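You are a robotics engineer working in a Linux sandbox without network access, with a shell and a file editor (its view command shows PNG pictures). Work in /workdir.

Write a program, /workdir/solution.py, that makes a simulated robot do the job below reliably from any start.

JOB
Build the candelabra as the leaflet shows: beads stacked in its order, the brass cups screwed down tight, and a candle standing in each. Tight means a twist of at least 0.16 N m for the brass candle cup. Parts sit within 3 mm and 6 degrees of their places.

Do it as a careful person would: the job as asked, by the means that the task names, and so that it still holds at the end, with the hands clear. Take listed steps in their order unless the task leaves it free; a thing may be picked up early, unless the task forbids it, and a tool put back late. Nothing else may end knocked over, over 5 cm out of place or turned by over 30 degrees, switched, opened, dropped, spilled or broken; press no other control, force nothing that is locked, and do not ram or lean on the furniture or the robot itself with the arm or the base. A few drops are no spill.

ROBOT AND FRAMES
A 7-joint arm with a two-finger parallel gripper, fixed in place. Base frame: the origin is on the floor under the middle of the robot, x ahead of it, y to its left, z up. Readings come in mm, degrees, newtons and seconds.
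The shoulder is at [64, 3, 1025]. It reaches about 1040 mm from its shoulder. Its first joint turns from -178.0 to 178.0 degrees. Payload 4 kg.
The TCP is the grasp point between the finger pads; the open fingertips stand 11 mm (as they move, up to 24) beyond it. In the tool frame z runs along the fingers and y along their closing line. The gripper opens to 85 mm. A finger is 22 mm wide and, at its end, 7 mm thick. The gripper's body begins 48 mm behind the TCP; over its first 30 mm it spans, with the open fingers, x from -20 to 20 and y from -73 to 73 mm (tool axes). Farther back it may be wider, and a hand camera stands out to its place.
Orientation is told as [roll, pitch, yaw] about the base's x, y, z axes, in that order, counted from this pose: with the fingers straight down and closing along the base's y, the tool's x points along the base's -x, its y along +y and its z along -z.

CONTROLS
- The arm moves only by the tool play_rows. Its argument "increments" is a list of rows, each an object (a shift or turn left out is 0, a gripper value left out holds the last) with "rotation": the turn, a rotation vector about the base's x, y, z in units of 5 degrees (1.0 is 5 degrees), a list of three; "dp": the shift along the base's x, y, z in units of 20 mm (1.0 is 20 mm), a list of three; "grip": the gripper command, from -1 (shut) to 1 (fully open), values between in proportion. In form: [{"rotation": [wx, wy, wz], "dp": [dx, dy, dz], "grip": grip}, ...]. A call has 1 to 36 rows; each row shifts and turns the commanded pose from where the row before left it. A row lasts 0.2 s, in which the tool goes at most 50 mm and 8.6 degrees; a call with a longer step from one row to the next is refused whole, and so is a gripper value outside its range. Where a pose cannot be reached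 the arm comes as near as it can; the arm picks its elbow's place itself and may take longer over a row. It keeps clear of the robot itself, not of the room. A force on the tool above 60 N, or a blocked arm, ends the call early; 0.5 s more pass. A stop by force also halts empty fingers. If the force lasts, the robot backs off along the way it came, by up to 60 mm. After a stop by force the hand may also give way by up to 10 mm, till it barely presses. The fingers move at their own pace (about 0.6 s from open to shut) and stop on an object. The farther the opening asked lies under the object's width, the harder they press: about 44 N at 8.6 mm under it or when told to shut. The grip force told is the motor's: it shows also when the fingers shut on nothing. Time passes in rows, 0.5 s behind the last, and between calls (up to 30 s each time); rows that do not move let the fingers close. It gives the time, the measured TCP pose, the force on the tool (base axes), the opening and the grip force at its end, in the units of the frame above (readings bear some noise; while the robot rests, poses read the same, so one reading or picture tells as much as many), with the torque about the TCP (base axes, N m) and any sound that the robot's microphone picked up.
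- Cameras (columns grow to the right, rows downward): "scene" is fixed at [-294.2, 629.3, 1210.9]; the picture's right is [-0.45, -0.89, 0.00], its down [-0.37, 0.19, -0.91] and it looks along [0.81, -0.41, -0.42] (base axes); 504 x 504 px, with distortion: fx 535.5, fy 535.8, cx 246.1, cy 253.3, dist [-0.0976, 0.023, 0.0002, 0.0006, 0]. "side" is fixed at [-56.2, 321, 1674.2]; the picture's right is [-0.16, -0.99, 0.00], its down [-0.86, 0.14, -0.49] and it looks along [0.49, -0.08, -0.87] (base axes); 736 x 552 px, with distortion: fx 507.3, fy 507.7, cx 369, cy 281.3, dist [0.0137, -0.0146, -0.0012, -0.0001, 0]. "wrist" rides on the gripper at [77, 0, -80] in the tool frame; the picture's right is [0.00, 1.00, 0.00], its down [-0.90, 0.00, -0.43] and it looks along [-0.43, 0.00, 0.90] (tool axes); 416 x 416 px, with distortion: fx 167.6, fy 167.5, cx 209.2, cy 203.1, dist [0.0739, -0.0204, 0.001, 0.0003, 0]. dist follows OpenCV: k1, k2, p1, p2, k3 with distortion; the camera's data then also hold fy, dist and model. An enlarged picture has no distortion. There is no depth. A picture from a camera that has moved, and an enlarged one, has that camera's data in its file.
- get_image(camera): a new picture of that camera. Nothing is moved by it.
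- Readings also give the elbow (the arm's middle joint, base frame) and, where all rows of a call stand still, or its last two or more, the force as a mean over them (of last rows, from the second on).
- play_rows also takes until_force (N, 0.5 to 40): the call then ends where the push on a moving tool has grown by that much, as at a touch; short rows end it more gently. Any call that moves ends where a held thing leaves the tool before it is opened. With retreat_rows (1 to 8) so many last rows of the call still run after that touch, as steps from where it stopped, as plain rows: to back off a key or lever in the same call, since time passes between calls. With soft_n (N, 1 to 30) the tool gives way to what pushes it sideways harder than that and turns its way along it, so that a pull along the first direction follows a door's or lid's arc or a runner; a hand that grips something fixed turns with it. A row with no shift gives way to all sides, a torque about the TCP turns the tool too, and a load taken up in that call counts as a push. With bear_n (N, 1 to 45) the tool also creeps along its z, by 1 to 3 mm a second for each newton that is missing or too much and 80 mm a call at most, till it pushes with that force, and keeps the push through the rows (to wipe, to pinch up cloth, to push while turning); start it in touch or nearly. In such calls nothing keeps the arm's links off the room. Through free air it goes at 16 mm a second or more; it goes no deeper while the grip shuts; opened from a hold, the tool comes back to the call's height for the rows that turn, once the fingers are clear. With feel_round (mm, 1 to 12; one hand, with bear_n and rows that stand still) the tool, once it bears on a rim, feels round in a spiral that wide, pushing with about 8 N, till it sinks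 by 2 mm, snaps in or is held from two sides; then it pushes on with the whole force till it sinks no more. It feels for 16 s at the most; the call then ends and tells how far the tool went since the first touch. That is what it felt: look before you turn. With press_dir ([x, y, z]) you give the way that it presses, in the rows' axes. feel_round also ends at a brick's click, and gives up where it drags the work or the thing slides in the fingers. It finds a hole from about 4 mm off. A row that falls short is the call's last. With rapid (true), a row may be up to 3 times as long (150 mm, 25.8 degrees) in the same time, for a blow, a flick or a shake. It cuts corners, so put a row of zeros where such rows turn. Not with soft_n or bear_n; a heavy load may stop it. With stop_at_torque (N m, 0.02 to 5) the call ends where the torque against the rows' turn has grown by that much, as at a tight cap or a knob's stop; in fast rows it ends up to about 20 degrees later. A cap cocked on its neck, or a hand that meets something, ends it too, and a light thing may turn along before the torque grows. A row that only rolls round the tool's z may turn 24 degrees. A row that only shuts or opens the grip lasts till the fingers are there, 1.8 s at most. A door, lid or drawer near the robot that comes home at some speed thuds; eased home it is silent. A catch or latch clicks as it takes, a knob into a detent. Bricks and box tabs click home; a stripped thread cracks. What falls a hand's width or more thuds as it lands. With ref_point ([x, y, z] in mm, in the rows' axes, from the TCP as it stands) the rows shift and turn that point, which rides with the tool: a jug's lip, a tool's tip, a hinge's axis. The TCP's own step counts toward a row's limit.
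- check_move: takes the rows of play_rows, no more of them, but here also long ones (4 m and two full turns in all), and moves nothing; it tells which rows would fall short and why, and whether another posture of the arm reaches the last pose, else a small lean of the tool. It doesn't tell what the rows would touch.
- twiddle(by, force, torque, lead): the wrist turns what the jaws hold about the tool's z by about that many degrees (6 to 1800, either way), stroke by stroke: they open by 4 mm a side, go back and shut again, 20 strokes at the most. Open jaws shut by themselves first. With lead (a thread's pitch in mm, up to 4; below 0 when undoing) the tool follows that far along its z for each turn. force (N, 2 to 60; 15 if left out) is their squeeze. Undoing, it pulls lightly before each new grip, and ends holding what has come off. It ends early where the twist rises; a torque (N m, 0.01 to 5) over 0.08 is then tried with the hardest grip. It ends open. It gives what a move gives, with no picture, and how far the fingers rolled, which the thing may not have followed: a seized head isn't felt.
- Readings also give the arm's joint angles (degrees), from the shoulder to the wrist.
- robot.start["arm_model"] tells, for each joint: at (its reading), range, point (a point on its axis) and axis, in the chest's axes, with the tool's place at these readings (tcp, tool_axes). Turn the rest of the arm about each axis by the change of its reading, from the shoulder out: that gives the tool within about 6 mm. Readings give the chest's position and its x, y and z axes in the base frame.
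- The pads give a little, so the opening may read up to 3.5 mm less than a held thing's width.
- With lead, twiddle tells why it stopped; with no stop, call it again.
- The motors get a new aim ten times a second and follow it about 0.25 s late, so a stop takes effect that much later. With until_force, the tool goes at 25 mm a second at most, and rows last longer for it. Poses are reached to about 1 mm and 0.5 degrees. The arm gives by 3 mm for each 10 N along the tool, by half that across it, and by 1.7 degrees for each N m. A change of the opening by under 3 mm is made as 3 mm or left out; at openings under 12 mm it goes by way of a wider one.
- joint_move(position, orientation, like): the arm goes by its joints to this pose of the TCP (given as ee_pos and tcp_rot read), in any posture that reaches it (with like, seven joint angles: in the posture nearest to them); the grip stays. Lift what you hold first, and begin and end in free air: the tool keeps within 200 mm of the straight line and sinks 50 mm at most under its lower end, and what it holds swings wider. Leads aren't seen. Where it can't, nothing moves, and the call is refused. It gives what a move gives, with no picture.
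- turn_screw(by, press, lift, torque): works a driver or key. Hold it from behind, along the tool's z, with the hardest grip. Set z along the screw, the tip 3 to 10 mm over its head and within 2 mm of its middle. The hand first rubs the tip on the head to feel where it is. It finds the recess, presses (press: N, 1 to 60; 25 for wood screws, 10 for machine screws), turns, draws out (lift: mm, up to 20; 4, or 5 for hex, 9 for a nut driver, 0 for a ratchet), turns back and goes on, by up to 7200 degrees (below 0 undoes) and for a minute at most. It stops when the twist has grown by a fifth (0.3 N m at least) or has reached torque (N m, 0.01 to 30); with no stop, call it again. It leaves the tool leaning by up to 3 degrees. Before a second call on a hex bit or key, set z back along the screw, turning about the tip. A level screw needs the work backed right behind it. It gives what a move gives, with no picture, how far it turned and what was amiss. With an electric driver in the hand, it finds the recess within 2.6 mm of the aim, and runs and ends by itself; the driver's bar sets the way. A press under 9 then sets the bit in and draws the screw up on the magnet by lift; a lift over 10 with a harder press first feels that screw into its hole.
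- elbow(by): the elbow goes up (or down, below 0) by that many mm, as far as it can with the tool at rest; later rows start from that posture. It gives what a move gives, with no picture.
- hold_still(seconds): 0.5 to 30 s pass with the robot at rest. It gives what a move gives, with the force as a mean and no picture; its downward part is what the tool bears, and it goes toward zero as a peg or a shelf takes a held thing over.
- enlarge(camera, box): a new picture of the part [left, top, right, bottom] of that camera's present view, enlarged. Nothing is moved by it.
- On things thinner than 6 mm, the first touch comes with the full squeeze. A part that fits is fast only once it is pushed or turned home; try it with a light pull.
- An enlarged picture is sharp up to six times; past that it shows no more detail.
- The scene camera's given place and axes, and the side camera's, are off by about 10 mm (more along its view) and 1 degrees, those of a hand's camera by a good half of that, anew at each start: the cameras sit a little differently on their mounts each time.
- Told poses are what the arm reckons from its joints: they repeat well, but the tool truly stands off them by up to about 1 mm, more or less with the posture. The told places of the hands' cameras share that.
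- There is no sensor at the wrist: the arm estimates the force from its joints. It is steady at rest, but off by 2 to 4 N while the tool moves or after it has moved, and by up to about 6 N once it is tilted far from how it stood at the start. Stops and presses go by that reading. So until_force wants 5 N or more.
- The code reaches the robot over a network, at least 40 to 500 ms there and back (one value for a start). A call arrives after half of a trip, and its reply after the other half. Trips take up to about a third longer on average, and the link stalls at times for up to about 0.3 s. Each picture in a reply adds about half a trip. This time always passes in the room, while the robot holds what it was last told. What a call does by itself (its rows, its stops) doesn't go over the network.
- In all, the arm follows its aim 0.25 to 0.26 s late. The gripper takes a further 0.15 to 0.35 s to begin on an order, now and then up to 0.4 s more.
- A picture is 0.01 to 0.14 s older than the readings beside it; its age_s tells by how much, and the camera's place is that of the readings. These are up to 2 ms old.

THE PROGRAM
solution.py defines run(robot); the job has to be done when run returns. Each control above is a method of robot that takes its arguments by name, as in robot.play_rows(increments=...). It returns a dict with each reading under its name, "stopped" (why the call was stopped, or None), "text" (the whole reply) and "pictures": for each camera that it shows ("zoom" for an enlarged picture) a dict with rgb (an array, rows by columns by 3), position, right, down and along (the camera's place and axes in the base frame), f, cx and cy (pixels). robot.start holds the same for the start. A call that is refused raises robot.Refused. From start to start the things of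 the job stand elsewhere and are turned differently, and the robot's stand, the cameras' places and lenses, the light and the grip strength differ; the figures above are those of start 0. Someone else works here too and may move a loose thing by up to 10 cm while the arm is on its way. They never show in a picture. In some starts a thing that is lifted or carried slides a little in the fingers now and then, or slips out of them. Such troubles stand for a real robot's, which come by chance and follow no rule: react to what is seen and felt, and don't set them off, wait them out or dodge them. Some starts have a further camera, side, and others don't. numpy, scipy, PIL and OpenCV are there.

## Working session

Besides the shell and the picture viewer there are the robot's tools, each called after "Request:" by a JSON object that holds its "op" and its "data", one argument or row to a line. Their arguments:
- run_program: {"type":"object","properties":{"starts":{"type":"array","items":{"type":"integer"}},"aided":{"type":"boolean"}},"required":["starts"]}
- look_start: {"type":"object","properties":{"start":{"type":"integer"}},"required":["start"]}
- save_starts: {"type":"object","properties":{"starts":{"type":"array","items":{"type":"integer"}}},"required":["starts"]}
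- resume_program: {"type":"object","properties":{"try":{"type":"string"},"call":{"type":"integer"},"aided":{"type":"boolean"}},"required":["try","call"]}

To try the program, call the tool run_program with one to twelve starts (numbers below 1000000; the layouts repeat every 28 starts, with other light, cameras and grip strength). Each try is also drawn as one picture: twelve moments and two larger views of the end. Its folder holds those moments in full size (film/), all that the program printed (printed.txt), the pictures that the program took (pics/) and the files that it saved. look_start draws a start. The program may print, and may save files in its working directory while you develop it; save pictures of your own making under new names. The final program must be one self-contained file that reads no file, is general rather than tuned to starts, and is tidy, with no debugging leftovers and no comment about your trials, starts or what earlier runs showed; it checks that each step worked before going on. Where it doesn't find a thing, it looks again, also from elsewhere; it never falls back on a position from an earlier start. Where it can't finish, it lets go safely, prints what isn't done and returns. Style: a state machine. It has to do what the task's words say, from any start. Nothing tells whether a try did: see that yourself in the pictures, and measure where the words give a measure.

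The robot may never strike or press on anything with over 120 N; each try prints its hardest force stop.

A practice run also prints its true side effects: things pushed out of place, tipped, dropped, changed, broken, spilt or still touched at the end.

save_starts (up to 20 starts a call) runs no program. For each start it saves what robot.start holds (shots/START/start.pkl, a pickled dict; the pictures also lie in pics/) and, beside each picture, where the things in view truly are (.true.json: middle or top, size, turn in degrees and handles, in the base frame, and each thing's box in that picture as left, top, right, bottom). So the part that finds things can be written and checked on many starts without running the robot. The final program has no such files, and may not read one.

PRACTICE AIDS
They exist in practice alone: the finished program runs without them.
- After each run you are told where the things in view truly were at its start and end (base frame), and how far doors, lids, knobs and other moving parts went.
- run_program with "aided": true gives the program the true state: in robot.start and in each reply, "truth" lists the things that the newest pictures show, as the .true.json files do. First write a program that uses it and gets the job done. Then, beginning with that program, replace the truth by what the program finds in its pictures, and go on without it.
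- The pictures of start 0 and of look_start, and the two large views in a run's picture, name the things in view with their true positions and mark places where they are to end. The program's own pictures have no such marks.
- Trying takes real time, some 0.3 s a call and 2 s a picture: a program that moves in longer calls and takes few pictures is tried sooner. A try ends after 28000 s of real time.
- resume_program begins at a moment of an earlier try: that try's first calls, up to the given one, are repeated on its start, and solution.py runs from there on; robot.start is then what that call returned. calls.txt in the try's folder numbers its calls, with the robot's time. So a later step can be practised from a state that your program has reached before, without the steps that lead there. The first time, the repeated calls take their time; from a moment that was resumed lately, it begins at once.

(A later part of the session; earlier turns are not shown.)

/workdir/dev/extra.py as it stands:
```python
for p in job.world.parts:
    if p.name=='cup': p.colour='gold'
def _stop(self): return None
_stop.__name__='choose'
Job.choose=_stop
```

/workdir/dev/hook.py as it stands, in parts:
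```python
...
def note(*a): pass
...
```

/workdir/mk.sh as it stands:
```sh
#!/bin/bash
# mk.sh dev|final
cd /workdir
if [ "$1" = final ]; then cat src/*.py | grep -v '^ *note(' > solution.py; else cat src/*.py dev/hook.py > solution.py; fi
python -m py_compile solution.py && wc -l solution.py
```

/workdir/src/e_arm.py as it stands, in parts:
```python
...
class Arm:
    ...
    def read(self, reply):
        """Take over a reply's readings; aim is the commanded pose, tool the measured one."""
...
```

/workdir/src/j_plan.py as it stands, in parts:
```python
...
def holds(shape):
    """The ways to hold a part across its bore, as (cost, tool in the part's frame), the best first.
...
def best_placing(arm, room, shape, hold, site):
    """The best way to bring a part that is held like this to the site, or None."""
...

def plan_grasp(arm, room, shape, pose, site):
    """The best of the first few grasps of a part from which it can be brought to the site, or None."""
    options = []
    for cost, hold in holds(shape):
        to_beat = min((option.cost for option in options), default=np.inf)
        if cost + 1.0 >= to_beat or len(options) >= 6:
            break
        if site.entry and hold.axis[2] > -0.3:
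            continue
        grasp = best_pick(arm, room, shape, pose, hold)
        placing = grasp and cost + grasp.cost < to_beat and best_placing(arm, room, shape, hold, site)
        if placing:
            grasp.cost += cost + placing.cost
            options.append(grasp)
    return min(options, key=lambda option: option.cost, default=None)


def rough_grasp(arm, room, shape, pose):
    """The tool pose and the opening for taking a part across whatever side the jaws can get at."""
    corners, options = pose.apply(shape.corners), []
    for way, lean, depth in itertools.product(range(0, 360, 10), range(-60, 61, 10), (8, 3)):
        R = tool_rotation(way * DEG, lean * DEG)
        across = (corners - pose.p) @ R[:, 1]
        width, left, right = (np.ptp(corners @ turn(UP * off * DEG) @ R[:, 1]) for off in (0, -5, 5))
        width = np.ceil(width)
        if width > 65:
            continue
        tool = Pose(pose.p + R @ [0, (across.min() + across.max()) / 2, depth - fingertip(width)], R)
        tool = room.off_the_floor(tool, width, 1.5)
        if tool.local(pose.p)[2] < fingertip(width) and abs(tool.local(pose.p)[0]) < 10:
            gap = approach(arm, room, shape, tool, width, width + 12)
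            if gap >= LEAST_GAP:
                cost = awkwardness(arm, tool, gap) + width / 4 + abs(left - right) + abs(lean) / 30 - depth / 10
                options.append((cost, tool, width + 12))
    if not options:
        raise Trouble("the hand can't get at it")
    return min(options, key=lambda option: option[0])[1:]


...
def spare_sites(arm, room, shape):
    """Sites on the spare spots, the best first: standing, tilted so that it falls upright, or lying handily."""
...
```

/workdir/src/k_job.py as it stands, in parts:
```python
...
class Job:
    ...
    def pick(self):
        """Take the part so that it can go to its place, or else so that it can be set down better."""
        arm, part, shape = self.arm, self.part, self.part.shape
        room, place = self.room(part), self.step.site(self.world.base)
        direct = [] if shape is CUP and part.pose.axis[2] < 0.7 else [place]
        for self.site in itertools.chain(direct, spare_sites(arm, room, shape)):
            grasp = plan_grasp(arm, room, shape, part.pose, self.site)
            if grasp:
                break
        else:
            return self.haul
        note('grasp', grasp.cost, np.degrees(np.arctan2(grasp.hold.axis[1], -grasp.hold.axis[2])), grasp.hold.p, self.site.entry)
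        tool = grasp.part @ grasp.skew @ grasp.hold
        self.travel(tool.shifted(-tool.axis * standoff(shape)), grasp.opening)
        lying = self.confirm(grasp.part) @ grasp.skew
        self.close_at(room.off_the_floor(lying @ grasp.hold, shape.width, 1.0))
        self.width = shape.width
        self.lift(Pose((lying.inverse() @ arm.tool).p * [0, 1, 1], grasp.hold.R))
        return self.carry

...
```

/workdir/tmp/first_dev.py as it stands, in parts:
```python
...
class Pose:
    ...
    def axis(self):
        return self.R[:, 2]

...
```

```bash
cd /workdir; python - <<'E'
p='src/j_plan.py'; s=open(p).read()
a=s.index("def plan_grasp("); b=s.index("def rough_grasp(")
s=s[:a]+'''def plan_grasp(arm, room, shape, pose, sites):
    """The first of the sites that a part can be brought to, and the best of the first few grasps for it; or None."""
    pick = functools.cache(functools.partial(best_pick, arm, room, shape, pose))
    for site in sites:
        best, to_beat, count = None, np.inf, 0
        for cost, hold in holds(shape):
            if cost + 1.0 >= to_beat or count >= 6:
                break
            if site.entry and hold.axis[2] > -0.3:
                continue
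            grasp = pick(hold)
            placing = grasp and cost + grasp.cost < to_beat and best_placing(arm, room, shape, hold, site)
            if placing:
                count += 1
                if cost + grasp.cost + placing.cost < to_beat:
                    best, to_beat = grasp, cost + grasp.cost + placing.cost
        if best:
            return site, best
    return None


'''+s[b:]
open(p,'w').write(s)
p='src/k_job.py'; s=open(p).read()
a=s.index("        for self.site in itertools.chain(direct, spare_sites(arm, room, shape)):"); b=s.index("        note('grasp'")
s=s[:a]+'''        plan = plan_grasp(arm, room, shape, part.pose, itertools.chain(direct, spare_sites(arm, room, shape)))
        if not plan:
            return self.haul
        self.site, grasp = plan
'''+s[b:]
open(p,'w').write(s)
E
./mk.sh dev; echo /workdir/runs/028_start15/s/0091_pick.pkl > dev/resume.txt; ls runs/028_start15/s/0091*; grep -n "^9[01] " runs/028_start15/calls.txt; head -3 runs/028_start15/calls.txt
```

```text
2177 solution.py
runs/028_start15/s/0091_pick.pkl
90:90 191.9 s play_rows
91:91 191.9 s enlarge
1 1.2 s play_rows
2 9.2 s joint_move
3 9.2 s get_image
```

Request:
{"op": "resume_program", "data": {
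  "try": "028_start15",
  "call": 91
}}

```text
start 15: the program ran to its end; ended at 288 s after 49 calls; force stops 0; side effects: none; picture: runs/030_start15/film.png
truly, at the start (base frame, mm): candelabra base middle [653.0, 322.0, 827.0], turned -45.0 degrees; teal cone bead middle [981.0, 62.0, 757.0], turned 138.0 degrees; yellow ball bead middle [899.0, 13.0, 763.0], turned 26.0 degrees; red disc bead middle [412.0, 409.0, 757.0], turned 3.0 degrees; purple hexagon bead middle [491.0, 173.0, 759.0], turned 164.0 degrees; pink ball bead middle [383.0, 308.0, 763.0], turned -104.0 degrees; green cube bead middle [793.0, 313.0, 762.0], turned 23.0 degrees; orange disc bead middle [485.0, 366.0, 757.0], turned -167.0 degrees; blue ball bead middle [324.0, 282.0, 756.0], turned 112.0 degrees; red cone bead middle [530.0, 75.0, 757.0], turned 171.0 degrees; yellow cube bead middle [598.0, 257.0, 762.0], turned 51.0 degrees; blue disc bead middle [810.0, 148.0, 757.0], turned 64.0 degrees; white hexagon bead middle [189.0, 420.0, 755.0], turned -44.0 degrees; candle middle [578.0, 170.0, 805.0], turned -45.0 degrees; candle middle [617.0, 131.0, 805.0], turned -45.0 degrees; candle middle [656.0, 92.0, 805.0], turned -45.0 degrees
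truly, at the end (base frame, mm): candelabra base middle [653.0, 322.0, 827.0], turned -45.0 degrees; teal cone bead middle [582.0, 392.0, 793.0], turned 102.0 degrees; yellow ball bead middle [899.0, 13.0, 763.0], turned 26.0 degrees; red disc bead middle [412.0, 409.0, 757.0], turned 3.0 degrees; purple hexagon bead middle [491.0, 173.0, 759.0], turned 164.0 degrees; pink ball bead middle [383.0, 308.0, 763.0], turned -104.0 degrees; green cube bead middle [793.0, 313.0, 762.0], turned 23.0 degrees; orange disc bead middle [485.0, 366.0, 757.0], turned -167.0 degrees; blue ball bead middle [323.0, 282.0, 756.0], turned 112.0 degrees; red cone bead middle [530.0, 75.0, 757.0], turned 171.0 degrees; yellow cube bead middle [598.0, 257.0, 762.0], turned 51.0 degrees; blue disc bead middle [810.0, 148.0, 757.0], turned 64.0 degrees; white hexagon bead middle [189.0, 420.0, 755.0], turned -44.0 degrees; candle middle [578.0, 170.0, 805.0], turned -45.0 degrees; candle middle [617.0, 131.0, 805.0], turned -45.0 degrees; candle middle [656.0, 92.0, 805.0], turned -45.0 degrees
done: teal cone on the short rod
Not done: purple hexagon on the tall rod, red cone on the medium rod, yellow ball on the short rod, pink ball on the tall rod, yellow cube on the medium rod, red disc on the short rod, green cube on the tall rod, blue disc on the medium rod, orange disc on the tall rod, white hexagon on the medium rod, blue ball on the tall rod, cup on the short rod, cup on the medium rod, cup on the tall rod, candle on the short rod, candle on the medium rod, candle on the tall rod
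t 287.7 calls 140 cpu 19
```

```bash
cd /workdir; grep -E '^(---|!!!|  \. )' runs/030_start15/log.txt | grep -v "stock \(yellow\|blue\|red\|purple\|candle\)" | grep -v "^--- \(let_go\|recover\|look\|set_down\)" | cut -c1-130 | head -50
```

```text
--- pick teal cone on the short rod (call 91, t 0)
  . grasp 0.45 130.0 [  0.   -12.09 -17.64] 0.0
  . confirm 0.93 [742.18 -71.24 760.64] [ 0.16  0.07  0.08  0.84 -1.08  0.  ]
--- carry teal cone on the short rod (call 97, t 212.9)
  . held 33 0.77 [-0.5  0.1 -0.3 -0. ] 27 0.77 [-0.   0.1 -1.2 -0.1] 35 0.77 [-0.6  0.1 -0.2  0.3] 34 0.76 [-0.9  0.1  0.5  0.9]
  . stock teal cone 1.0 64.1 [752.69 -46.63 764.22] [ 0.01  0.79 -0.61]
--- pick teal cone on the short rod (call 107, t 229.1)
  . grasp 0.5 100.0 [  0.   -17.31 -10.55] 0.0
  . confirm 0.9 [752.58 -46.63 764.5 ] [-0.11  0.01  0.28  0.55 -0.04  0.  ]
--- carry teal cone on the short rod (call 114, t 247.9)
  . held 45 0.73 [-0.6  0.  -0.6  1. ] 43 0.71 [-1.2  0.   0.1  1.3] 27 0.74 [-0.4  0.  -1.2  0. ] 27 0.73 [-0.4  0.  -1.1  0.2]
  . stock teal cone 0.95 78.03 [736.06 -52.94 761.17] [-0.01  0.01  1.  ]
--- pick teal cone on the short rod (call 124, t 261.4)
  . grasp 0.98 0.0 [-0.   -0.   11.58] 75.0
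  . confirm 1.0 [735.96 -52.91 761.66] [-0.1   0.03  0.49  0.26  0.15 -0.  ]
--- carry teal cone on the short rod (call 130, t 272.5)
  . held 64 0.7 [-0.3  0.1 -0.1  0.2] 64 0.7 [-0.2  0.1 -0.3  0.1] 65 0.7 [-0.4  0.1 -0.   0. ] 65 0.7 [-0.4  0.1 -0.   0. ]
  . base [-0.02 -0.    0.3   0.02 -0.01  0.02]
--- thread teal cone on the short rod (call 133, t 277.4)
  . entered 6.56
--- check teal cone on the short rod (call 139, t 287.7)
  . seated 0.82 [ 0.23 -0.26  1.25 -0.57 -0.11 -0.  ]
```

```bash
cd /workdir; rm dev/extra.py; ./mk.sh dev
```

```text
2177 solution.py
```

Request:
{"op": "run_program", "data": {
  "starts": [30,32,35,36,37,39,40,41,44,45,48,49],
  "aided": true
}}

```text
start 30: the program ran to its end; ended at 464 s after 280 calls; force stops 0; side effects: none; picture: runs/031_start30/film.png
truly, at the start (base frame, mm): candelabra base middle [616.0, 237.0, 827.0], turned -62.0 degrees; teal cone bead middle [789.0, 81.0, 761.0], turned 53.0 degrees; yellow ball bead middle [831.0, -39.0, 763.0], turned 10.0 degrees; red disc bead middle [204.0, 363.0, 757.0], turned 38.0 degrees; purple hexagon bead middle [482.0, 145.0, 759.0], turned -65.0 degrees; pink ball bead middle [263.0, 400.0, 763.0], turned 132.0 degrees; green cube bead middle [920.0, 63.0, 762.0], turned 55.0 degrees; orange disc bead middle [226.0, 483.0, 753.0], turned -17.0 degrees; blue ball bead middle [614.0, 418.0, 763.0], turned 82.0 degrees; red cone bead middle [612.0, -1.0, 761.0], turned -47.0 degrees; yellow cube bead middle [411.0, 528.0, 762.0], turned -121.0 degrees; blue disc bead middle [738.0, -169.0, 755.0], turned -72.0 degrees; white hexagon bead middle [540.0, 496.0, 759.0], turned -84.0 degrees; candle middle [543.0, 134.0, 805.0], turned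 -45.0 degrees; candle middle [582.0, 95.0, 805.0], turned -45.0 degrees; candle middle [621.0, 57.0, 805.0], turned -45.0 degrees
truly, at the end (base frame, mm): candelabra base middle [616.0, 237.0, 827.0], turned -62.0 degrees; teal cone bead middle [569.0, 326.0, 793.0], turned 70.0 degrees; yellow ball bead middle [569.0, 325.0, 819.0], turned 35.0 degrees; red disc bead middle [204.0, 363.0, 757.0], turned 38.0 degrees; purple hexagon bead middle [616.0, 237.0, 791.0], turned -62.0 degrees; pink ball bead middle [616.0, 237.0, 815.0], turned 108.0 degrees; green cube bead middle [920.0, 63.0, 762.0], turned 55.0 degrees; orange disc bead middle [226.0, 483.0, 753.0], turned -17.0 degrees; blue ball bead middle [615.0, 418.0, 763.0], turned 82.0 degrees; red cone bead middle [663.0, 149.0, 793.0], turned -79.0 degrees; yellow cube bead middle [663.0, 149.0, 818.0], turned -152.0 degrees; blue disc bead middle [738.0, -169.0, 755.0], turned -72.0 degrees; white hexagon bead middle [540.0, 496.0, 759.0], turned -84.0 degrees; candle middle [543.0, 134.0, 805.0], turned -45.0 degrees; candle middle [582.0, 95.0, 805.0], turned -45.0 degrees; candle middle [621.0, 57.0, 805.0], turned -45.0 degrees
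done: teal cone on the short rod
done: purple hexagon on the tall rod
done: red cone on the medium rod
done: yellow ball on the short rod
done: pink ball on the tall rod
done: yellow cube on the medium rod
[174] look, red disc on the short rod: the move fell short
[183] look, red disc on the short rod: the move fell short
[192] look, red disc on the short rod: the move fell short
[201] look, red disc on the short rod: the move fell short
[210] look, red disc on the short rod: the move fell short
[219] look, red disc on the short rod: the move fell short
[230] look, red disc on the short rod: the move fell short
[242] look, red disc on the short rod: the move fell short
[252] look, red disc on the short rod: the move fell short
[261] look, red disc on the short rod: the move fell short
[270] look, red disc on the short rod: the move fell short
[279] look, red disc on the short rod: the move fell short
Not done: red disc on the short rod, green cube on the tall rod, blue disc on the medium rod, orange disc on the tall rod, white hexagon on the medium rod, blue ball on the tall rod, cup on the short rod, cup on the medium rod, cup on the tall rod, candle on the short rod, candle on the medium rod, candle on the tall rod
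t 463.7 calls 280 cpu 80

start 32: the program ran to its end; ended at 397 s after 248 calls; force stops 0; side effects: none; picture: runs/031_start32/film.png
truly, at the start (base frame, mm): candelabra base middle [565.0, 429.0, 827.0], turned 154.0 degrees; teal cone bead middle [380.0, 237.0, 761.0], turned -95.0 degrees; yellow ball bead middle [610.0, 175.0, 763.0], turned 19.0 degrees; red disc bead middle [178.0, 361.0, 753.0], turned -69.0 degrees; purple hexagon bead middle [561.0, 225.0, 759.0], turned -144.0 degrees; pink ball bead middle [228.0, 573.0, 763.0], turned 66.0 degrees; green cube bead middle [787.0, 197.0, 762.0], turned 109.0 degrees; orange disc bead middle [454.0, 318.0, 757.0], turned -159.0 degrees; blue ball bead middle [491.0, 266.0, 763.0], turned -43.0 degrees; red cone bead middle [849.0, 118.0, 761.0], turned 16.0 degrees; yellow cube bead middle [273.0, 505.0, 762.0], turned 94.0 degrees; blue disc bead middle [531.0, 74.0, 757.0], turned 36.0 degrees; white hexagon bead middle [232.0, 302.0, 755.0], turned 7.0 degrees; candle middle [472.0, 205.0, 805.0], turned -45.0 degrees; candle middle [511.0, 166.0, 805.0], turned -45.0 degrees; candle middle [550.0, 127.0, 805.0], turned -45.0 degrees
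truly, at the end (base frame, mm): candelabra base middle [565.0, 429.0, 827.0], turned 154.0 degrees; teal cone bead middle [655.0, 386.0, 793.0], turned -161.0 degrees; yellow ball bead middle [655.0, 386.0, 819.0], turned 53.0 degrees; red disc bead middle [178.0, 361.0, 753.0], turned -69.0 degrees; purple hexagon bead middle [565.0, 429.0, 791.0], turned -86.0 degrees; pink ball bead middle [565.0, 429.0, 815.0], turned 19.0 degrees; green cube bead middle [787.0, 197.0, 762.0], turned 109.0 degrees; orange disc bead middle [454.0, 318.0, 757.0], turned -159.0 degrees; blue ball bead middle [491.0, 266.0, 763.0], turned -43.0 degrees; red cone bead middle [475.0, 472.0, 793.0], turned 64.0 degrees; yellow cube bead middle [475.0, 473.0, 818.0], turned 64.0 degrees; blue disc bead middle [531.0, 74.0, 757.0], turned 36.0 degrees; white hexagon bead middle [232.0, 302.0, 755.0], turned 7.0 degrees; candle middle [472.0, 205.0, 805.0], turned -45.0 degrees; candle middle [511.0, 166.0, 805.0], turned -45.0 degrees; candle middle [550.0, 127.0, 805.0], turned -45.0 degrees
done: teal cone on the short rod
done: purple hexagon on the tall rod
done: red cone on the medium rod
done: yellow ball on the short rod
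done: pink ball on the tall rod
done: yellow cube on the medium rod
[174] look, red disc on the short rod: the move fell short
[180] look, red disc on the short rod: the move fell short
[186] look, red disc on the short rod: the move fell short
[192] look, red disc on the short rod: the move fell short
[198] look, red disc on the short rod: the move fell short
[204] look, red disc on the short rod: the move fell short
[210] look, red disc on the short rod: the move fell short
[216] look, red disc on the short rod: the move fell short
[222] look, red disc on the short rod: the move fell short
[228] look, red disc on the short rod: the move fell short
[234] look, red disc on the short rod: the move fell short
[240] look, red disc on the short rod: the move fell short
[248] leave, red disc on the short rod: the move fell short
Not done: red disc on the short rod, green cube on the tall rod, blue disc on the medium rod, orange disc on the tall rod, white hexagon on the medium rod, blue ball on the tall rod, cup on the short rod, cup on the medium rod, cup on the tall rod, candle on the short rod, candle on the medium rod, candle on the tall rod
t 396.8 calls 248 cpu 78

start 35: the program ran to its end; ended at 1089 s after 536 calls; force stops 0; side effects: none; picture: runs/031_start35/film.png
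truly, at the start (base frame, mm): candelabra base middle [651.0, -32.0, 827.0], turned -90.0 degrees; teal cone bead middle [545.0, -140.0, 761.0], turned -175.0 degrees; yellow ball bead middle [730.0, -228.0, 763.0], turned 18.0 degrees; red disc bead middle [581.0, 189.0, 757.0], turned -50.0 degrees; purple hexagon bead middle [645.0, -390.0, 759.0], turned 71.0 degrees; pink ball bead middle [744.0, -29.0, 763.0], turned -91.0 degrees; green cube bead middle [432.0, -428.0, 762.0], turned -14.0 degrees; orange disc bead middle [658.0, 267.0, 757.0], turned 86.0 degrees; blue ball bead middle [653.0, 183.0, 763.0], turned -155.0 degrees; red cone bead middle [526.0, -374.0, 761.0], turned 100.0 degrees; yellow cube bead middle [567.0, 97.0, 762.0], turned 158.0 degrees; blue disc bead middle [469.0, -298.0, 757.0], turned 107.0 degrees; white hexagon bead middle [633.0, 381.0, 755.0], turned -73.0 degrees; candle middle [491.0, -87.0, 805.0], turned -90.0 degrees; candle middle [491.0, -142.0, 805.0], turned -90.0 degrees; candle middle [491.0, -197.0, 805.0], turned -90.0 degrees
truly, at the end (base frame, mm): candelabra base middle [651.0, -32.0, 827.0], turned -90.0 degrees; teal cone bead middle [652.0, 68.0, 793.0], turned -99.0 degrees; yellow ball bead middle [652.0, 68.0, 819.0], turned 33.0 degrees; red disc bead middle [652.0, 68.0, 841.0], turned -93.0 degrees; purple hexagon bead middle [651.0, -33.0, 791.0], turned 90.0 degrees; pink ball bead middle [651.0, -32.0, 815.0], turned -82.0 degrees; green cube bead middle [651.0, -32.0, 842.0], turned 1.0 degrees; orange disc bead middle [651.0, -32.0, 863.0], turned 54.0 degrees; blue ball bead middle [651.0, -32.0, 885.0], turned -167.0 degrees; red cone bead middle [650.0, -132.0, 793.0], turned 126.0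 degrees; yellow cube bead middle [651.0, -132.0, 818.0], turned 90.0 degrees; blue disc bead middle [650.0, -132.0, 839.0], turned 119.0 degrees; white hexagon bead middle [650.0, -132.0, 857.0], turned -150.0 degrees; candle middle [651.0, 67.0, 915.0], turned -46.0 degrees; candle middle [650.0, -133.0, 933.0], turned -60.0 degrees; candle middle [651.0, -32.0, 965.0], turned -61.0 degrees
done: teal cone on the short rod
done: purple hexagon on the tall rod
done: red cone on the medium rod
done: yellow ball on the short rod
done: pink ball on the tall rod
[157] thread, yellow cube on the medium rod: it stopped 3.0 mm into its way in
done: yellow cube on the medium rod
done: red disc on the short rod
done: green cube on the tall rod
done: blue disc on the medium rod
done: orange disc on the tall rod
done: white hexagon on the medium rod
done: blue ball on the tall rod
done: cup on the short rod
done: cup on the medium rod
done: cup on the tall rod
done: candle on the short rod
done: candle on the medium rod
done: candle on the tall rod
The candelabra is built.
t 1089.0 calls 536 cpu 126

start 36: the program ran to its end; ended at 1235 s after 586 calls; force stops 0; side effects: none; picture: runs/031_start36/film.png
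truly, at the start (base frame, mm): candelabra base middle [615.0, 375.0, 827.0], turned -46.0 degrees; teal cone bead middle [519.0, 113.0, 760.0], turned -65.0 degrees; yellow ball bead middle [724.0, 377.0, 763.0], turned 37.0 degrees; red disc bead middle [433.0, 483.0, 757.0], turned -138.0 degrees; purple hexagon bead middle [480.0, 320.0, 759.0], turned 178.0 degrees; pink ball bead middle [288.0, 511.0, 763.0], turned -75.0 degrees; green cube bead middle [867.0, 21.0, 753.0], turned -46.0 degrees; orange disc bead middle [578.0, 538.0, 757.0], turned 18.0 degrees; blue ball bead middle [346.0, 406.0, 763.0], turned -155.0 degrees; red cone bead middle [783.0, 134.0, 761.0], turned -9.0 degrees; yellow cube bead middle [352.0, 638.0, 762.0], turned 41.0 degrees; blue disc bead middle [432.0, 200.0, 754.0], turned 85.0 degrees; white hexagon bead middle [298.0, 618.0, 759.0], turned 63.0 degrees; candle middle [537.0, 225.0, 805.0], turned -46.0 degrees; candle middle [575.0, 185.0, 805.0], turned -46.0 degrees; candle middle [613.0, 145.0, 805.0], turned -46.0 degrees
truly, at the end (base frame, mm): candelabra base middle [615.0, 375.0, 827.0], turned -46.0 degrees; teal cone bead middle [547.0, 447.0, 793.0], turned -138.0 degrees; yellow ball bead middle [547.0, 447.0, 819.0], turned 67.0 degrees; red disc bead middle [547.0, 447.0, 841.0], turned -147.0 degrees; purple hexagon bead middle [615.0, 375.0, 791.0], turned -170.0 degrees; pink ball bead middle [616.0, 375.0, 815.0], turned -103.0 degrees; green cube bead middle [616.0, 374.0, 842.0], turned 44.0 degrees; orange disc bead middle [616.0, 375.0, 863.0], turned 15.0 degrees; blue ball bead middle [616.0, 375.0, 885.0], turned -175.0 degrees; red cone bead middle [685.0, 303.0, 793.0], turned 12.0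 degrees; yellow cube bead middle [684.0, 302.0, 818.0], turned 43.0 degrees; blue disc bead middle [685.0, 302.0, 839.0], turned -66.0 degrees; white hexagon bead middle [685.0, 303.0, 857.0], turned 69.0 degrees; candle middle [546.0, 447.0, 915.0], turned -16.0 degrees; candle middle [684.0, 302.0, 933.0], turned -32.0 degrees; candle middle [615.0, 375.0, 965.0], turned -30.0 degrees
done: teal cone on the short rod
done: purple hexagon on the tall rod
done: red cone on the medium rod
done: yellow ball on the short rod
done: pink ball on the tall rod
done: yellow cube on the medium rod
done: red disc on the short rod
done: green cube on the tall rod
done: blue disc on the medium rod
done: orange disc on the tall rod
done: white hexagon on the medium rod
done: blue ball on the tall rod
done: cup on the short rod
done: cup on the medium rod
done: cup on the tall rod
done: candle on the short rod
done: candle on the medium rod
done: candle on the tall rod
The candelabra is built.
t 1235.2 calls 586 cpu 124

start 37: the program ran to its end; ended at 1163 s after 545 calls; force stops 0; side effects: none; picture: runs/031_start37/film.png
truly, at the start (base frame, mm): candelabra base middle [428.0, 436.0, 827.0], turned 140.0 degrees; teal cone bead middle [764.0, 99.0, 761.0], turned 155.0 degrees; yellow ball bead middle [656.0, 183.0, 763.0], turned -14.0 degrees; red disc bead middle [296.0, 297.0, 757.0], turned -148.0 degrees; purple hexagon bead middle [697.0, 243.0, 759.0], turned 43.0 degrees; pink ball bead middle [408.0, 587.0, 763.0], turned 177.0 degrees; green cube bead middle [769.0, 218.0, 762.0], turned 110.0 degrees; orange disc bead middle [288.0, 681.0, 757.0], turned -165.0 degrees; blue ball bead middle [470.0, 549.0, 763.0], turned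 156.0 degrees; red cone bead middle [658.0, -10.0, 761.0], turned -133.0 degrees; yellow cube bead middle [352.0, 256.0, 762.0], turned 3.0 degrees; blue disc bead middle [608.0, 132.0, 757.0], turned -89.0 degrees; white hexagon bead middle [150.0, 436.0, 759.0], turned -103.0 degrees; candle middle [425.0, 242.0, 805.0], turned -44.0 degrees; candle middle [465.0, 203.0, 805.0], turned -44.0 degrees; candle middle [504.0, 165.0, 805.0], turned -44.0 degrees
truly, at the end (base frame, mm): candelabra base middle [428.0, 436.0, 827.0], turned 140.0 degrees; teal cone bead middle [505.0, 371.0, 793.0], turned -175.0 degrees; yellow ball bead middle [505.0, 371.0, 819.0], turned 4.0 degrees; red disc bead middle [504.0, 371.0, 841.0], turned 173.0 degrees; purple hexagon bead middle [429.0, 436.0, 791.0], turned 80.0 degrees; pink ball bead middle [428.0, 436.0, 815.0], turned 169.0 degrees; green cube bead middle [428.0, 436.0, 842.0], turned 140.0 degrees; orange disc bead middle [428.0, 436.0, 863.0], turned 153.0 degrees; blue ball bead middle [428.0, 436.0, 885.0], turned 146.0 degrees; red cone bead middle [352.0, 500.0, 793.0], turned 10.0 degrees; yellow cube bead middle [352.0, 501.0, 818.0], turned -130.0 degrees; blue disc bead middle [352.0, 500.0, 839.0], turned -19.0 degrees; white hexagon bead middle [352.0, 501.0, 857.0], turned -161.0 degrees; candle middle [504.0, 371.0, 915.0], turned -11.0 degrees; candle middle [352.0, 500.0, 933.0], turned 21.0 degrees; candle middle [429.0, 435.0, 965.0], turned -12.0 degrees
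done: teal cone on the short rod
done: purple hexagon on the tall rod
done: red cone on the medium rod
done: yellow ball on the short rod
done: pink ball on the tall rod
done: yellow cube on the medium rod
done: red disc on the short rod
done: green cube on the tall rod
[212] look, blue disc on the medium rod: it has been moved
done: blue disc on the medium rod
done: orange disc on the tall rod
done: white hexagon on the medium rod
done: blue ball on the tall rod
done: cup on the short rod
done: cup on the medium rod
done: cup on the tall rod
done: candle on the short rod
done: candle on the medium rod
done: candle on the tall rod
The candelabra is built.
t 1163.2 calls 545 cpu 129

start 39: the program ran to its end; ended at 1259 s after 536 calls; force stops 0; side effects: none; picture: runs/031_start39/film.png
truly, at the start (base frame, mm): candelabra base middle [572.0, 347.0, 827.0], turned 149.0 degrees; teal cone bead middle [666.0, 65.0, 761.0], turned 48.0 degrees; yellow ball bead middle [678.0, 136.0, 763.0], turned -50.0 degrees; red disc bead middle [115.0, 467.0, 757.0], turned -123.0 degrees; purple hexagon bead middle [421.0, 309.0, 759.0], turned 38.0 degrees; pink ball bead middle [373.0, 512.0, 763.0], turned -56.0 degrees; green cube bead middle [797.0, 187.0, 762.0], turned -169.0 degrees; orange disc bead middle [242.0, 642.0, 757.0], turned 99.0 degrees; blue ball bead middle [472.0, 562.0, 763.0], turned 8.0 degrees; red cone bead middle [387.0, 159.0, 759.0], turned -169.0 degrees; yellow cube bead middle [111.0, 576.0, 758.0], turned 43.0 degrees; blue disc bead middle [653.0, -19.0, 757.0], turned 160.0 degrees; white hexagon bead middle [249.0, 286.0, 755.0], turned -140.0 degrees; candle middle [437.0, 240.0, 805.0], turned -45.0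 degrees; candle middle [476.0, 202.0, 805.0], turned -45.0 degrees; candle middle [515.0, 163.0, 805.0], turned -45.0 degrees
truly, at the end (base frame, mm): candelabra base middle [572.0, 347.0, 827.0], turned 149.0 degrees; teal cone bead middle [658.0, 296.0, 793.0], turned 66.0 degrees; yellow ball bead middle [658.0, 296.0, 819.0], turned -16.0 degrees; red disc bead middle [658.0, 295.0, 841.0], turned -166.0 degrees; purple hexagon bead middle [572.0, 348.0, 791.0], turned 29.0 degrees; pink ball bead middle [573.0, 347.0, 815.0], turned -66.0 degrees; green cube bead middle [573.0, 348.0, 842.0], turned -121.0 degrees; orange disc bead middle [572.0, 348.0, 863.0], turned 69.0 degrees; blue ball bead middle [572.0, 348.0, 885.0], turned -2.0 degrees; red cone bead middle [487.0, 399.0, 793.0], turned -168.0 degrees; yellow cube bead middle [486.0, 399.0, 818.0], turned -31.0 degrees; blue disc bead middle [487.0, 399.0, 839.0], turned -155.0 degrees; white hexagon bead middle [487.0, 399.0, 857.0], turned -151.0 degrees; candle middle [658.0, 295.0, 915.0], turned -34.0 degrees; candle middle [486.0, 398.0, 933.0], turned 1.0 degrees; candle middle [572.0, 347.0, 965.0], turned -35.0 degrees
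done: teal cone on the short rod
done: purple hexagon on the tall rod
done: red cone on the medium rod
done: yellow ball on the short rod
done: pink ball on the tall rod
done: yellow cube on the medium rod
done: red disc on the short rod
done: green cube on the tall rod
done: blue disc on the medium rod
done: orange disc on the tall rod
done: white hexagon on the medium rod
done: blue ball on the tall rod
done: cup on the short rod
done: cup on the medium rod
done: cup on the tall rod
done: candle on the short rod
done: candle on the medium rod
done: candle on the tall rod
The candelabra is built.
t 1258.4 calls 536 cpu 121

start 40: the program ran to its end; ended at 1068 s after 551 calls; force stops 0; side effects: none; picture: runs/031_start40/film.png
truly, at the start (base frame, mm): candelabra base middle [582.0, 376.0, 827.0], turned 138.0 degrees; teal cone bead middle [531.0, 278.0, 761.0], turned 147.0 degrees; yellow ball bead middle [600.0, 233.0, 763.0], turned 13.0 degrees; red disc bead middle [233.0, 397.0, 757.0], turned -126.0 degrees; purple hexagon bead middle [406.0, 361.0, 759.0], turned 32.0 degrees; pink ball bead middle [119.0, 518.0, 763.0], turned 128.0 degrees; green cube bead middle [729.0, 212.0, 762.0], turned -40.0 degrees; orange disc bead middle [328.0, 656.0, 757.0], turned 71.0 degrees; blue ball bead middle [579.0, 583.0, 754.0], turned -153.0 degrees; red cone bead middle [372.0, 299.0, 761.0], turned 132.0 degrees; yellow cube bead middle [166.0, 447.0, 762.0], turned -91.0 degrees; blue disc bead middle [433.0, 205.0, 757.0], turned -61.0 degrees; white hexagon bead middle [487.0, 579.0, 759.0], turned -67.0 degrees; candle middle [441.0, 287.0, 805.0], turned -44.0 degrees; candle middle [481.0, 249.0, 805.0], turned -44.0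 degrees; candle middle [520.0, 211.0, 805.0], turned -44.0 degrees
truly, at the end (base frame, mm): candelabra base middle [582.0, 376.0, 827.0], turned 138.0 degrees; teal cone bead middle [655.0, 308.0, 793.0], turned 107.0 degrees; yellow ball bead middle [655.0, 308.0, 819.0], turned 29.0 degrees; red disc bead middle [656.0, 309.0, 841.0], turned 169.0 degrees; purple hexagon bead middle [581.0, 376.0, 791.0], turned 15.0 degrees; pink ball bead middle [582.0, 376.0, 815.0], turned 72.0 degrees; green cube bead middle [582.0, 376.0, 842.0], turned -43.0 degrees; orange disc bead middle [582.0, 376.0, 863.0], turned 18.0 degrees; blue ball bead middle [582.0, 376.0, 885.0], turned -164.0 degrees; red cone bead middle [508.0, 444.0, 793.0], turned 127.0 degrees; yellow cube bead middle [508.0, 444.0, 818.0], turned -132.0 degrees; blue disc bead middle [508.0, 443.0, 839.0], turned 88.0 degrees; white hexagon bead middle [508.0, 444.0, 857.0], turned -42.0 degrees; candle middle [508.0, 443.0, 933.0], turned -27.0 degrees; candle middle [655.0, 308.0, 915.0], turned -13.0 degrees; candle middle [582.0, 376.0, 965.0], turned -41.0 degrees
done: teal cone on the short rod
done: purple hexagon on the tall rod
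done: red cone on the medium rod
done: yellow ball on the short rod
done: pink ball on the tall rod
done: yellow cube on the medium rod
done: red disc on the short rod
done: green cube on the tall rod
done: blue disc on the medium rod
done: orange disc on the tall rod
done: white hexagon on the medium rod
done: blue ball on the tall rod
done: cup on the short rod
done: cup on the medium rod
done: cup on the tall rod
done: candle on the short rod
done: candle on the medium rod
done: candle on the tall rod
The candelabra is built.
t 1067.6 calls 551 cpu 131

start 41: the program ran to its end; ended at 1246 s after 640 calls; force stops 0; side effects: none; picture: runs/031_start41/film.png
truly, at the start (base frame, mm): candelabra base middle [672.0, 345.0, 827.0], turned -53.0 degrees; teal cone bead middle [868.0, 239.0, 761.0], turned 22.0 degrees; yellow ball bead middle [746.0, -20.0, 756.0], turned -30.0 degrees; red disc bead middle [310.0, 602.0, 757.0], turned 173.0 degrees; purple hexagon bead middle [406.0, 251.0, 758.0], turned 12.0 degrees; pink ball bead middle [427.0, 430.0, 763.0], turned 31.0 degrees; green cube bead middle [605.0, 74.0, 762.0], turned 41.0 degrees; orange disc bead middle [364.0, 308.0, 757.0], turned 150.0 degrees; blue ball bead middle [218.0, 461.0, 763.0], turned -150.0 degrees; red cone bead middle [726.0, 125.0, 761.0], turned 15.0 degrees; yellow cube bead middle [236.0, 397.0, 757.0], turned -132.0 degrees; blue disc bead middle [561.0, 137.0, 757.0], turned -4.0 degrees; white hexagon bead middle [398.0, 649.0, 759.0], turned 177.0 degrees; candle middle [520.0, 267.0, 805.0], turned -43.0 degrees; candle middle [560.0, 229.0, 805.0], turned -43.0 degrees; candle middle [601.0, 192.0, 805.0], turned -43.0 degrees
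truly, at the end (base frame, mm): candelabra base middle [672.0, 345.0, 827.0], turned -53.0 degrees; teal cone bead middle [612.0, 425.0, 793.0], turned 61.0 degrees; yellow ball bead middle [613.0, 425.0, 819.0], turned 14.0 degrees; red disc bead middle [612.0, 424.0, 841.0], turned 151.0 degrees; purple hexagon bead middle [672.0, 344.0, 791.0], turned -111.0 degrees; pink ball bead middle [672.0, 345.0, 815.0], turned 7.0 degrees; green cube bead middle [672.0, 344.0, 842.0], turned 36.0 degrees; orange disc bead middle [672.0, 344.0, 863.0], turned 165.0 degrees; blue ball bead middle [672.0, 344.0, 885.0], turned 155.0 degrees; red cone bead middle [731.0, 264.0, 793.0], turned 23.0 degrees; yellow cube bead middle [732.0, 265.0, 818.0], turned -54.0 degrees; blue disc bead middle [732.0, 264.0, 839.0], turned -68.0 degrees; white hexagon bead middle [732.0, 264.0, 857.0], turned 127.0 degrees; candle middle [672.0, 344.0, 965.0], turned -38.0 degrees; candle middle [612.0, 424.0, 915.0], turned -8.0 degrees; candle middle [731.0, 264.0, 933.0], turned -39.0 degrees
[45] pick, teal cone on the short rod: stopped in row 3: the held thing left the tool; the commanded pose is now the measured one
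done: teal cone on the short rod
done: purple hexagon on the tall rod
done: red cone on the medium rod
done: yellow ball on the short rod
done: pink ball on the tall rod
done: yellow cube on the medium rod
done: red disc on the short rod
done: green cube on the tall rod
done: blue disc on the medium rod
done: orange disc on the tall rod
done: white hexagon on the medium rod
done: blue ball on the tall rod
done: cup on the short rod
done: cup on the medium rod
done: cup on the tall rod
done: candle on the short rod
done: candle on the medium rod
done: candle on the tall rod
The candelabra is built.
t 1245.4 calls 640 cpu 127

start 44: the program ran to its end; ended at 536 s after 303 calls; force stops 0; side effects: none; picture: runs/031_start44/film.png
truly, at the start (base frame, mm): candelabra base middle [570.0, 331.0, 827.0], turned -45.0 degrees; teal cone bead middle [692.0, 356.0, 759.0], turned 13.0 degrees; yellow ball bead middle [720.0, 48.0, 763.0], turned 159.0 degrees; red disc bead middle [193.0, 347.0, 754.0], turned -159.0 degrees; purple hexagon bead middle [565.0, -21.0, 757.0], turned 156.0 degrees; pink ball bead middle [434.0, 299.0, 763.0], turned -150.0 degrees; green cube bead middle [862.0, 104.0, 762.0], turned -86.0 degrees; orange disc bead middle [463.0, 532.0, 757.0], turned 20.0 degrees; blue ball bead middle [321.0, 628.0, 763.0], turned -158.0 degrees; red cone bead middle [499.0, 35.0, 757.0], turned -65.0 degrees; yellow cube bead middle [316.0, 514.0, 762.0], turned 108.0 degrees; blue disc bead middle [773.0, 223.0, 757.0], turned -118.0 degrees; white hexagon bead middle [371.0, 406.0, 759.0], turned -170.0 degrees; candle middle [496.0, 179.0, 805.0], turned -45.0 degrees; candle middle [535.0, 140.0, 805.0], turned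 -45.0 degrees; candle middle [574.0, 101.0, 805.0], turned -45.0 degrees
truly, at the end (base frame, mm): candelabra base middle [570.0, 331.0, 827.0], turned -45.0 degrees; teal cone bead middle [500.0, 402.0, 793.0], turned -60.0 degrees; yellow ball bead middle [499.0, 402.0, 819.0], turned -154.0 degrees; red disc bead middle [193.0, 347.0, 754.0], turned -159.0 degrees; purple hexagon bead middle [570.0, 332.0, 791.0], turned -45.0 degrees; pink ball bead middle [570.0, 332.0, 815.0], turned -150.0 degrees; green cube bead middle [862.0, 104.0, 762.0], turned -86.0 degrees; orange disc bead middle [463.0, 532.0, 757.0], turned 20.0 degrees; blue ball bead middle [321.0, 628.0, 763.0], turned -158.0 degrees; red cone bead middle [641.0, 260.0, 793.0], turned 102.0 degrees; yellow cube bead middle [642.0, 261.0, 818.0], turned 135.0 degrees; blue disc bead middle [773.0, 223.0, 757.0], turned -118.0 degrees; white hexagon bead middle [371.0, 406.0, 759.0], turned -170.0 degrees; candle middle [496.0, 179.0, 805.0], turned -45.0 degrees; candle middle [535.0, 140.0, 805.0], turned -45.0 degrees; candle middle [574.0, 101.0, 805.0], turned -45.0 degrees
[49] pick, teal cone on the short rod: it has been moved
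[53] look, teal cone on the short rod: it has been moved
[57] look, teal cone on the short rod: it isn't where it was
done: teal cone on the short rod
[91] carry, purple hexagon on the tall rod: stopped in row 5: the held thing left the tool; the commanded pose is now the measured one
done: purple hexagon on the tall rod
done: red cone on the medium rod
done: yellow ball on the short rod
done: pink ball on the tall rod
[195] thread, yellow cube on the medium rod: it stopped 2.4 mm into its way in
done: yellow cube on the medium rod
[214] look, red disc on the short rod: the move fell short
[222] look, red disc on the short rod: the move fell short
[230] look, red disc on the short rod: the move fell short
[238] look, red disc on the short rod: the move fell short
[246] look, red disc on the short rod: the move fell short
[254] look, red disc on the short rod: the move fell short
[262] look, red disc on the short rod: the move fell short
[270] look, red disc on the short rod: the move fell short
[278] look, red disc on the short rod: the move fell short
[286] look, red disc on the short rod: the move fell short
[294] look, red disc on the short rod: the move fell short
[302] look, red disc on the short rod: the move fell short
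Not done: red disc on the short rod, green cube on the tall rod, blue disc on the medium rod, orange disc on the tall rod, white hexagon on the medium rod, blue ball on the tall rod, cup on the short rod, cup on the medium rod, cup on the tall rod, candle on the short rod, candle on the medium rod, candle on the tall rod
t 536.0 calls 303 cpu 114

start 45: the program ran to its end; ended at 1055 s after 718 calls; force stops 0; side effects: none; picture: runs/031_start45/film.png
truly, at the start (base frame, mm): candelabra base middle [545.0, 456.0, 827.0], turned 101.0 degrees; teal cone bead middle [748.0, 280.0, 761.0], turned -19.0 degrees; yellow ball bead middle [606.0, 218.0, 763.0], turned -129.0 degrees; red disc bead middle [421.0, 307.0, 757.0], turned 136.0 degrees; purple hexagon bead middle [664.0, 193.0, 759.0], turned -36.0 degrees; pink ball bead middle [176.0, 616.0, 763.0], turned -102.0 degrees; green cube bead middle [504.0, 144.0, 762.0], turned 54.0 degrees; orange disc bead middle [269.0, 464.0, 757.0], turned -87.0 degrees; blue ball bead middle [327.0, 605.0, 763.0], turned 145.0 degrees; red cone bead middle [579.0, 24.0, 759.0], turned 27.0 degrees; yellow cube bead middle [267.0, 375.0, 762.0], turned 19.0 degrees; blue disc bead middle [434.0, 171.0, 756.0], turned -152.0 degrees; white hexagon bead middle [225.0, 535.0, 759.0], turned 47.0 degrees; candle middle [463.0, 266.0, 805.0], turned -44.0 degrees; candle middle [502.0, 228.0, 805.0], turned -44.0 degrees; candle middle [542.0, 189.0, 805.0], turned -44.0 degrees
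truly, at the end (base frame, mm): candelabra base middle [544.0, 456.0, 827.0], turned 101.0 degrees; teal cone bead middle [563.0, 358.0, 793.0], turned 7.0 degrees; yellow ball bead middle [563.0, 358.0, 819.0], turned -76.0 degrees; red disc bead middle [563.0, 358.0, 841.0], turned 77.0 degrees; purple hexagon bead middle [543.0, 456.0, 791.0], turned 43.0 degrees; pink ball bead middle [543.0, 456.0, 815.0], turned -128.0 degrees; green cube bead middle [543.0, 456.0, 842.0], turned 101.0 degrees; orange disc bead middle [543.0, 456.0, 863.0], turned 145.0 degrees; blue ball bead middle [543.0, 456.0, 885.0], turned 115.0 degrees; red cone bead middle [524.0, 554.0, 793.0], turned 46.0 degrees; yellow cube bead middle [524.0, 554.0, 818.0], turned 12.0 degrees; blue disc bead middle [524.0, 554.0, 839.0], turned 131.0 degrees; white hexagon bead middle [524.0, 554.0, 857.0], turned -19.0 degrees; candle middle [463.0, 266.0, 805.0], turned -44.0 degrees; candle middle [502.0, 228.0, 805.0], turned -44.0 degrees; candle middle [541.0, 189.0, 805.0], turned -44.0 degrees
done: teal cone on the short rod
done: purple hexagon on the tall rod
[106] thread, red cone on the medium rod: it stopped 5.2 mm into its way in
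done: red cone on the medium rod
[121] look, yellow ball on the short rod: it has been moved
[140] thread, yellow ball on the short rod: it stopped 5.2 mm into its way in
done: yellow ball on the short rod
done: pink ball on the tall rod
done: yellow cube on the medium rod
done: red disc on the short rod
[242] thread, green cube on the tall rod: it stopped -5.7 mm into its way in
[249] thread, green cube on the tall rod: it stopped -5.4 mm into its way in
done: green cube on the tall rod
[280] thread, blue disc on the medium rod: it stopped -5.5 mm into its way in
[287] thread, blue disc on the medium rod: it stopped -5.3 mm into its way in
[294] thread, blue disc on the medium rod: it stopped -4.9 mm into its way in
[301] thread, blue disc on the medium rod: it stopped -5.2 mm into its way in
[308] thread, blue disc on the medium rod: it stopped -5.2 mm into its way in
[315] thread, blue disc on the medium rod: it stopped -5.1 mm into its way in
[322] thread, blue disc on the medium rod: it stopped -5.2 mm into its way in
[330] thread, blue disc on the medium rod: it stopped -4.8 mm into its way in
[337] thread, blue disc on the medium rod: it stopped -5.0 mm into its way in
[344] thread, blue disc on the medium rod: it stopped -5.3 mm into its way in
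done: blue disc on the medium rod
[375] thread, orange disc on the tall rod: it stopped -4.6 mm into its way in
[382] thread, orange disc on the tall rod: it stopped -5.2 mm into its way in
[389] thread, orange disc on the tall rod: it stopped -5.4 mm into its way in
[396] thread, orange disc on the tall rod: it stopped -3.5 mm into its way in
[403] thread, orange disc on the tall rod: it stopped -5.2 mm into its way in
done: orange disc on the tall rod
done: white hexagon on the medium rod
[458] thread, blue ball on the tall rod: it stopped -5.4 mm into its way in
[465] thread, blue ball on the tall rod: it stopped -5.3 mm into its way in
[472] thread, blue ball on the tall rod: it stopped -5.5 mm into its way in
done: blue ball on the tall rod
Not done: cup on the short rod, cup on the medium rod, cup on the tall rod, candle on the short rod, candle on the medium rod, candle on the tall rod
t 1054.5 calls 718 cpu 195

start 48: the program ran to its end; ended at 922 s after 337 calls; force stops 0; side effects: none; picture: runs/031_start48/film.png
truly, at the start (base frame, mm): candelabra base middle [582.0, 392.0, 827.0], turned -45.0 degrees; teal cone bead middle [764.0, 181.0, 761.0], turned -131.0 degrees; yellow ball bead middle [629.0, 234.0, 763.0], turned -61.0 degrees; red disc bead middle [289.0, 630.0, 757.0], turned 14.0 degrees; purple hexagon bead middle [776.0, 281.0, 759.0], turned -111.0 degrees; pink ball bead middle [438.0, 227.0, 763.0], turned -38.0 degrees; green cube bead middle [697.0, -77.0, 757.0], turned 108.0 degrees; orange disc bead middle [393.0, 638.0, 757.0], turned -126.0 degrees; blue ball bead middle [362.0, 315.0, 763.0], turned 125.0 degrees; red cone bead middle [713.0, -2.0, 761.0], turned -151.0 degrees; yellow cube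 bead middle [168.0, 562.0, 758.0], turned 34.0 degrees; blue disc bead middle [593.0, 76.0, 757.0], turned 120.0 degrees; white hexagon bead middle [182.0, 451.0, 759.0], turned 2.0 degrees; candle middle [508.0, 240.0, 805.0], turned -45.0 degrees; candle middle [547.0, 202.0, 805.0], turned -45.0 degrees; candle middle [585.0, 163.0, 805.0], turned -45.0 degrees
truly, at the end (base frame, mm): candelabra base middle [582.0, 392.0, 827.0], turned -45.0 degrees; teal cone bead middle [511.0, 463.0, 793.0], turned -67.0 degrees; yellow ball bead middle [511.0, 463.0, 819.0], turned -31.0 degrees; red disc bead middle [511.0, 463.0, 841.0], turned -30.0 degrees; purple hexagon bead middle [582.0, 392.0, 791.0], turned -105.0 degrees; pink ball bead middle [582.0, 393.0, 815.0], turned -38.0 degrees; green cube bead middle [582.0, 392.0, 842.0], turned -135.0 degrees; orange disc bead middle [582.0, 393.0, 863.0], turned 178.0 degrees; blue ball bead middle [582.0, 392.0, 885.0], turned 107.0 degrees; red cone bead middle [652.0, 321.0, 793.0], turned -101.0 degrees; yellow cube bead middle [653.0, 322.0, 818.0], turned -45.0 degrees; blue disc bead middle [652.0, 322.0, 839.0], turned 150.0 degrees; white hexagon bead middle [653.0, 322.0, 857.0], turned -45.0 degrees; candle middle [508.0, 240.0, 805.0], turned -45.0 degrees; candle middle [547.0, 202.0, 805.0], turned -45.0 degrees; candle middle [585.0, 163.0, 805.0], turned -45.0 degrees
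done: teal cone on the short rod
done: purple hexagon on the tall rod
done: red cone on the medium rod
done: yellow ball on the short rod
done: pink ball on the tall rod
done: yellow cube on the medium rod
done: red disc on the short rod
done: green cube on the tall rod
done: blue disc on the medium rod
done: orange disc on the tall rod
done: white hexagon on the medium rod
done: blue ball on the tall rod
[292] haul, cup on the short rod: the hand can't get at it
[296] haul, cup on the short rod: the hand can't get at it
[300] haul, cup on the short rod: the hand can't get at it
[304] haul, cup on the short rod: the hand can't get at it
[308] haul, cup on the short rod: the hand can't get at it
[312] haul, cup on the short rod: the hand can't get at it
[316] haul, cup on the short rod: the hand can't get at it
[320] haul, cup on the short rod: the hand can't get at it
[324] haul, cup on the short rod: the hand can't get at it
[328] haul, cup on the short rod: the hand can't get at it
[332] haul, cup on the short rod: the hand can't get at it
[336] haul, cup on the short rod: the hand can't get at it
Not done: cup on the short rod, cup on the medium rod, cup on the tall rod, candle on the short rod, candle on the medium rod, candle on the tall rod
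t 921.6 calls 337 cpu 420

start 49: the program ran to its end; ended at 1294 s after 638 calls; force stops 0; side effects: none; picture: runs/031_start49/film.png
truly, at the start (base frame, mm): candelabra base middle [602.0, 365.0, 827.0], turned -43.0 degrees; teal cone bead middle [923.0, 90.0, 761.0], turned 72.0 degrees; yellow ball bead middle [833.0, 81.0, 763.0], turned 53.0 degrees; red disc bead middle [472.0, 138.0, 757.0], turned -126.0 degrees; purple hexagon bead middle [633.0, 161.0, 759.0], turned -38.0 degrees; pink ball bead middle [347.0, 326.0, 763.0], turned 50.0 degrees; green cube bead middle [808.0, 148.0, 762.0], turned -44.0 degrees; orange disc bead middle [296.0, 432.0, 757.0], turned 3.0 degrees; blue ball bead middle [428.0, 313.0, 763.0], turned -72.0 degrees; red cone bead middle [542.0, 19.0, 759.0], turned 118.0 degrees; yellow cube bead middle [260.0, 382.0, 762.0], turned 142.0 degrees; blue disc bead middle [787.0, -29.0, 757.0], turned 61.0 degrees; white hexagon bead middle [437.0, 210.0, 759.0], turned -148.0 degrees; candle middle [559.0, 132.0, 805.0], turned -44.0 degrees; candle middle [598.0, 94.0, 805.0], turned -44.0 degrees; candle middle [637.0, 55.0, 805.0], turned -44.0 degrees
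truly, at the end (base frame, mm): candelabra base middle [601.0, 366.0, 827.0], turned -43.0 degrees; teal cone bead middle [528.0, 434.0, 793.0], turned 142.0 degrees; yellow ball bead middle [528.0, 434.0, 819.0], turned 102.0 degrees; red disc bead middle [528.0, 434.0, 841.0], turned -53.0 degrees; purple hexagon bead middle [601.0, 365.0, 791.0], turned -164.0 degrees; pink ball bead middle [601.0, 365.0, 815.0], turned 49.0 degrees; green cube bead middle [601.0, 365.0, 842.0], turned -43.0 degrees; orange disc bead middle [601.0, 365.0, 863.0], turned -41.0 degrees; blue ball bead middle [601.0, 365.0, 885.0], turned -79.0 degrees; red cone bead middle [675.0, 298.0, 793.0], turned -73.0 degrees; yellow cube bead middle [674.0, 298.0, 818.0], turned 137.0 degrees; blue disc bead middle [675.0, 298.0, 839.0], turned 47.0 degrees; white hexagon bead middle [675.0, 298.0, 857.0], turned -103.0 degrees; candle middle [601.0, 366.0, 965.0], turned -29.0 degrees; candle middle [528.0, 434.0, 915.0], turned 4.0 degrees; candle middle [675.0, 298.0, 933.0], turned -16.0 degrees
done: teal cone on the short rod
done: purple hexagon on the tall rod
[90] pick, red cone on the medium rod: it has been moved
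done: red cone on the medium rod
done: yellow ball on the short rod
done: pink ball on the tall rod
done: yellow cube on the medium rod
[187] pick, red disc on the short rod: it has been moved
[194] pick, red disc on the short rod: it has been moved
[201] pick, red disc on the short rod: it has been moved
done: red disc on the short rod
done: green cube on the tall rod
done: blue disc on the medium rod
done: orange disc on the tall rod
done: white hexagon on the medium rod
done: blue ball on the tall rod
done: cup on the short rod
done: cup on the medium rod
done: cup on the tall rod
[535] look, candle on the short rod: it has been moved
[539] look, candle on the short rod: it has been moved
[543] look, candle on the short rod: it has been moved
done: candle on the short rod
done: candle on the medium rod
[587] look, candle on the tall rod: it isn't where it was
done: candle on the tall rod
The candelabra is built.
t 1293.5 calls 638 cpu 161
```

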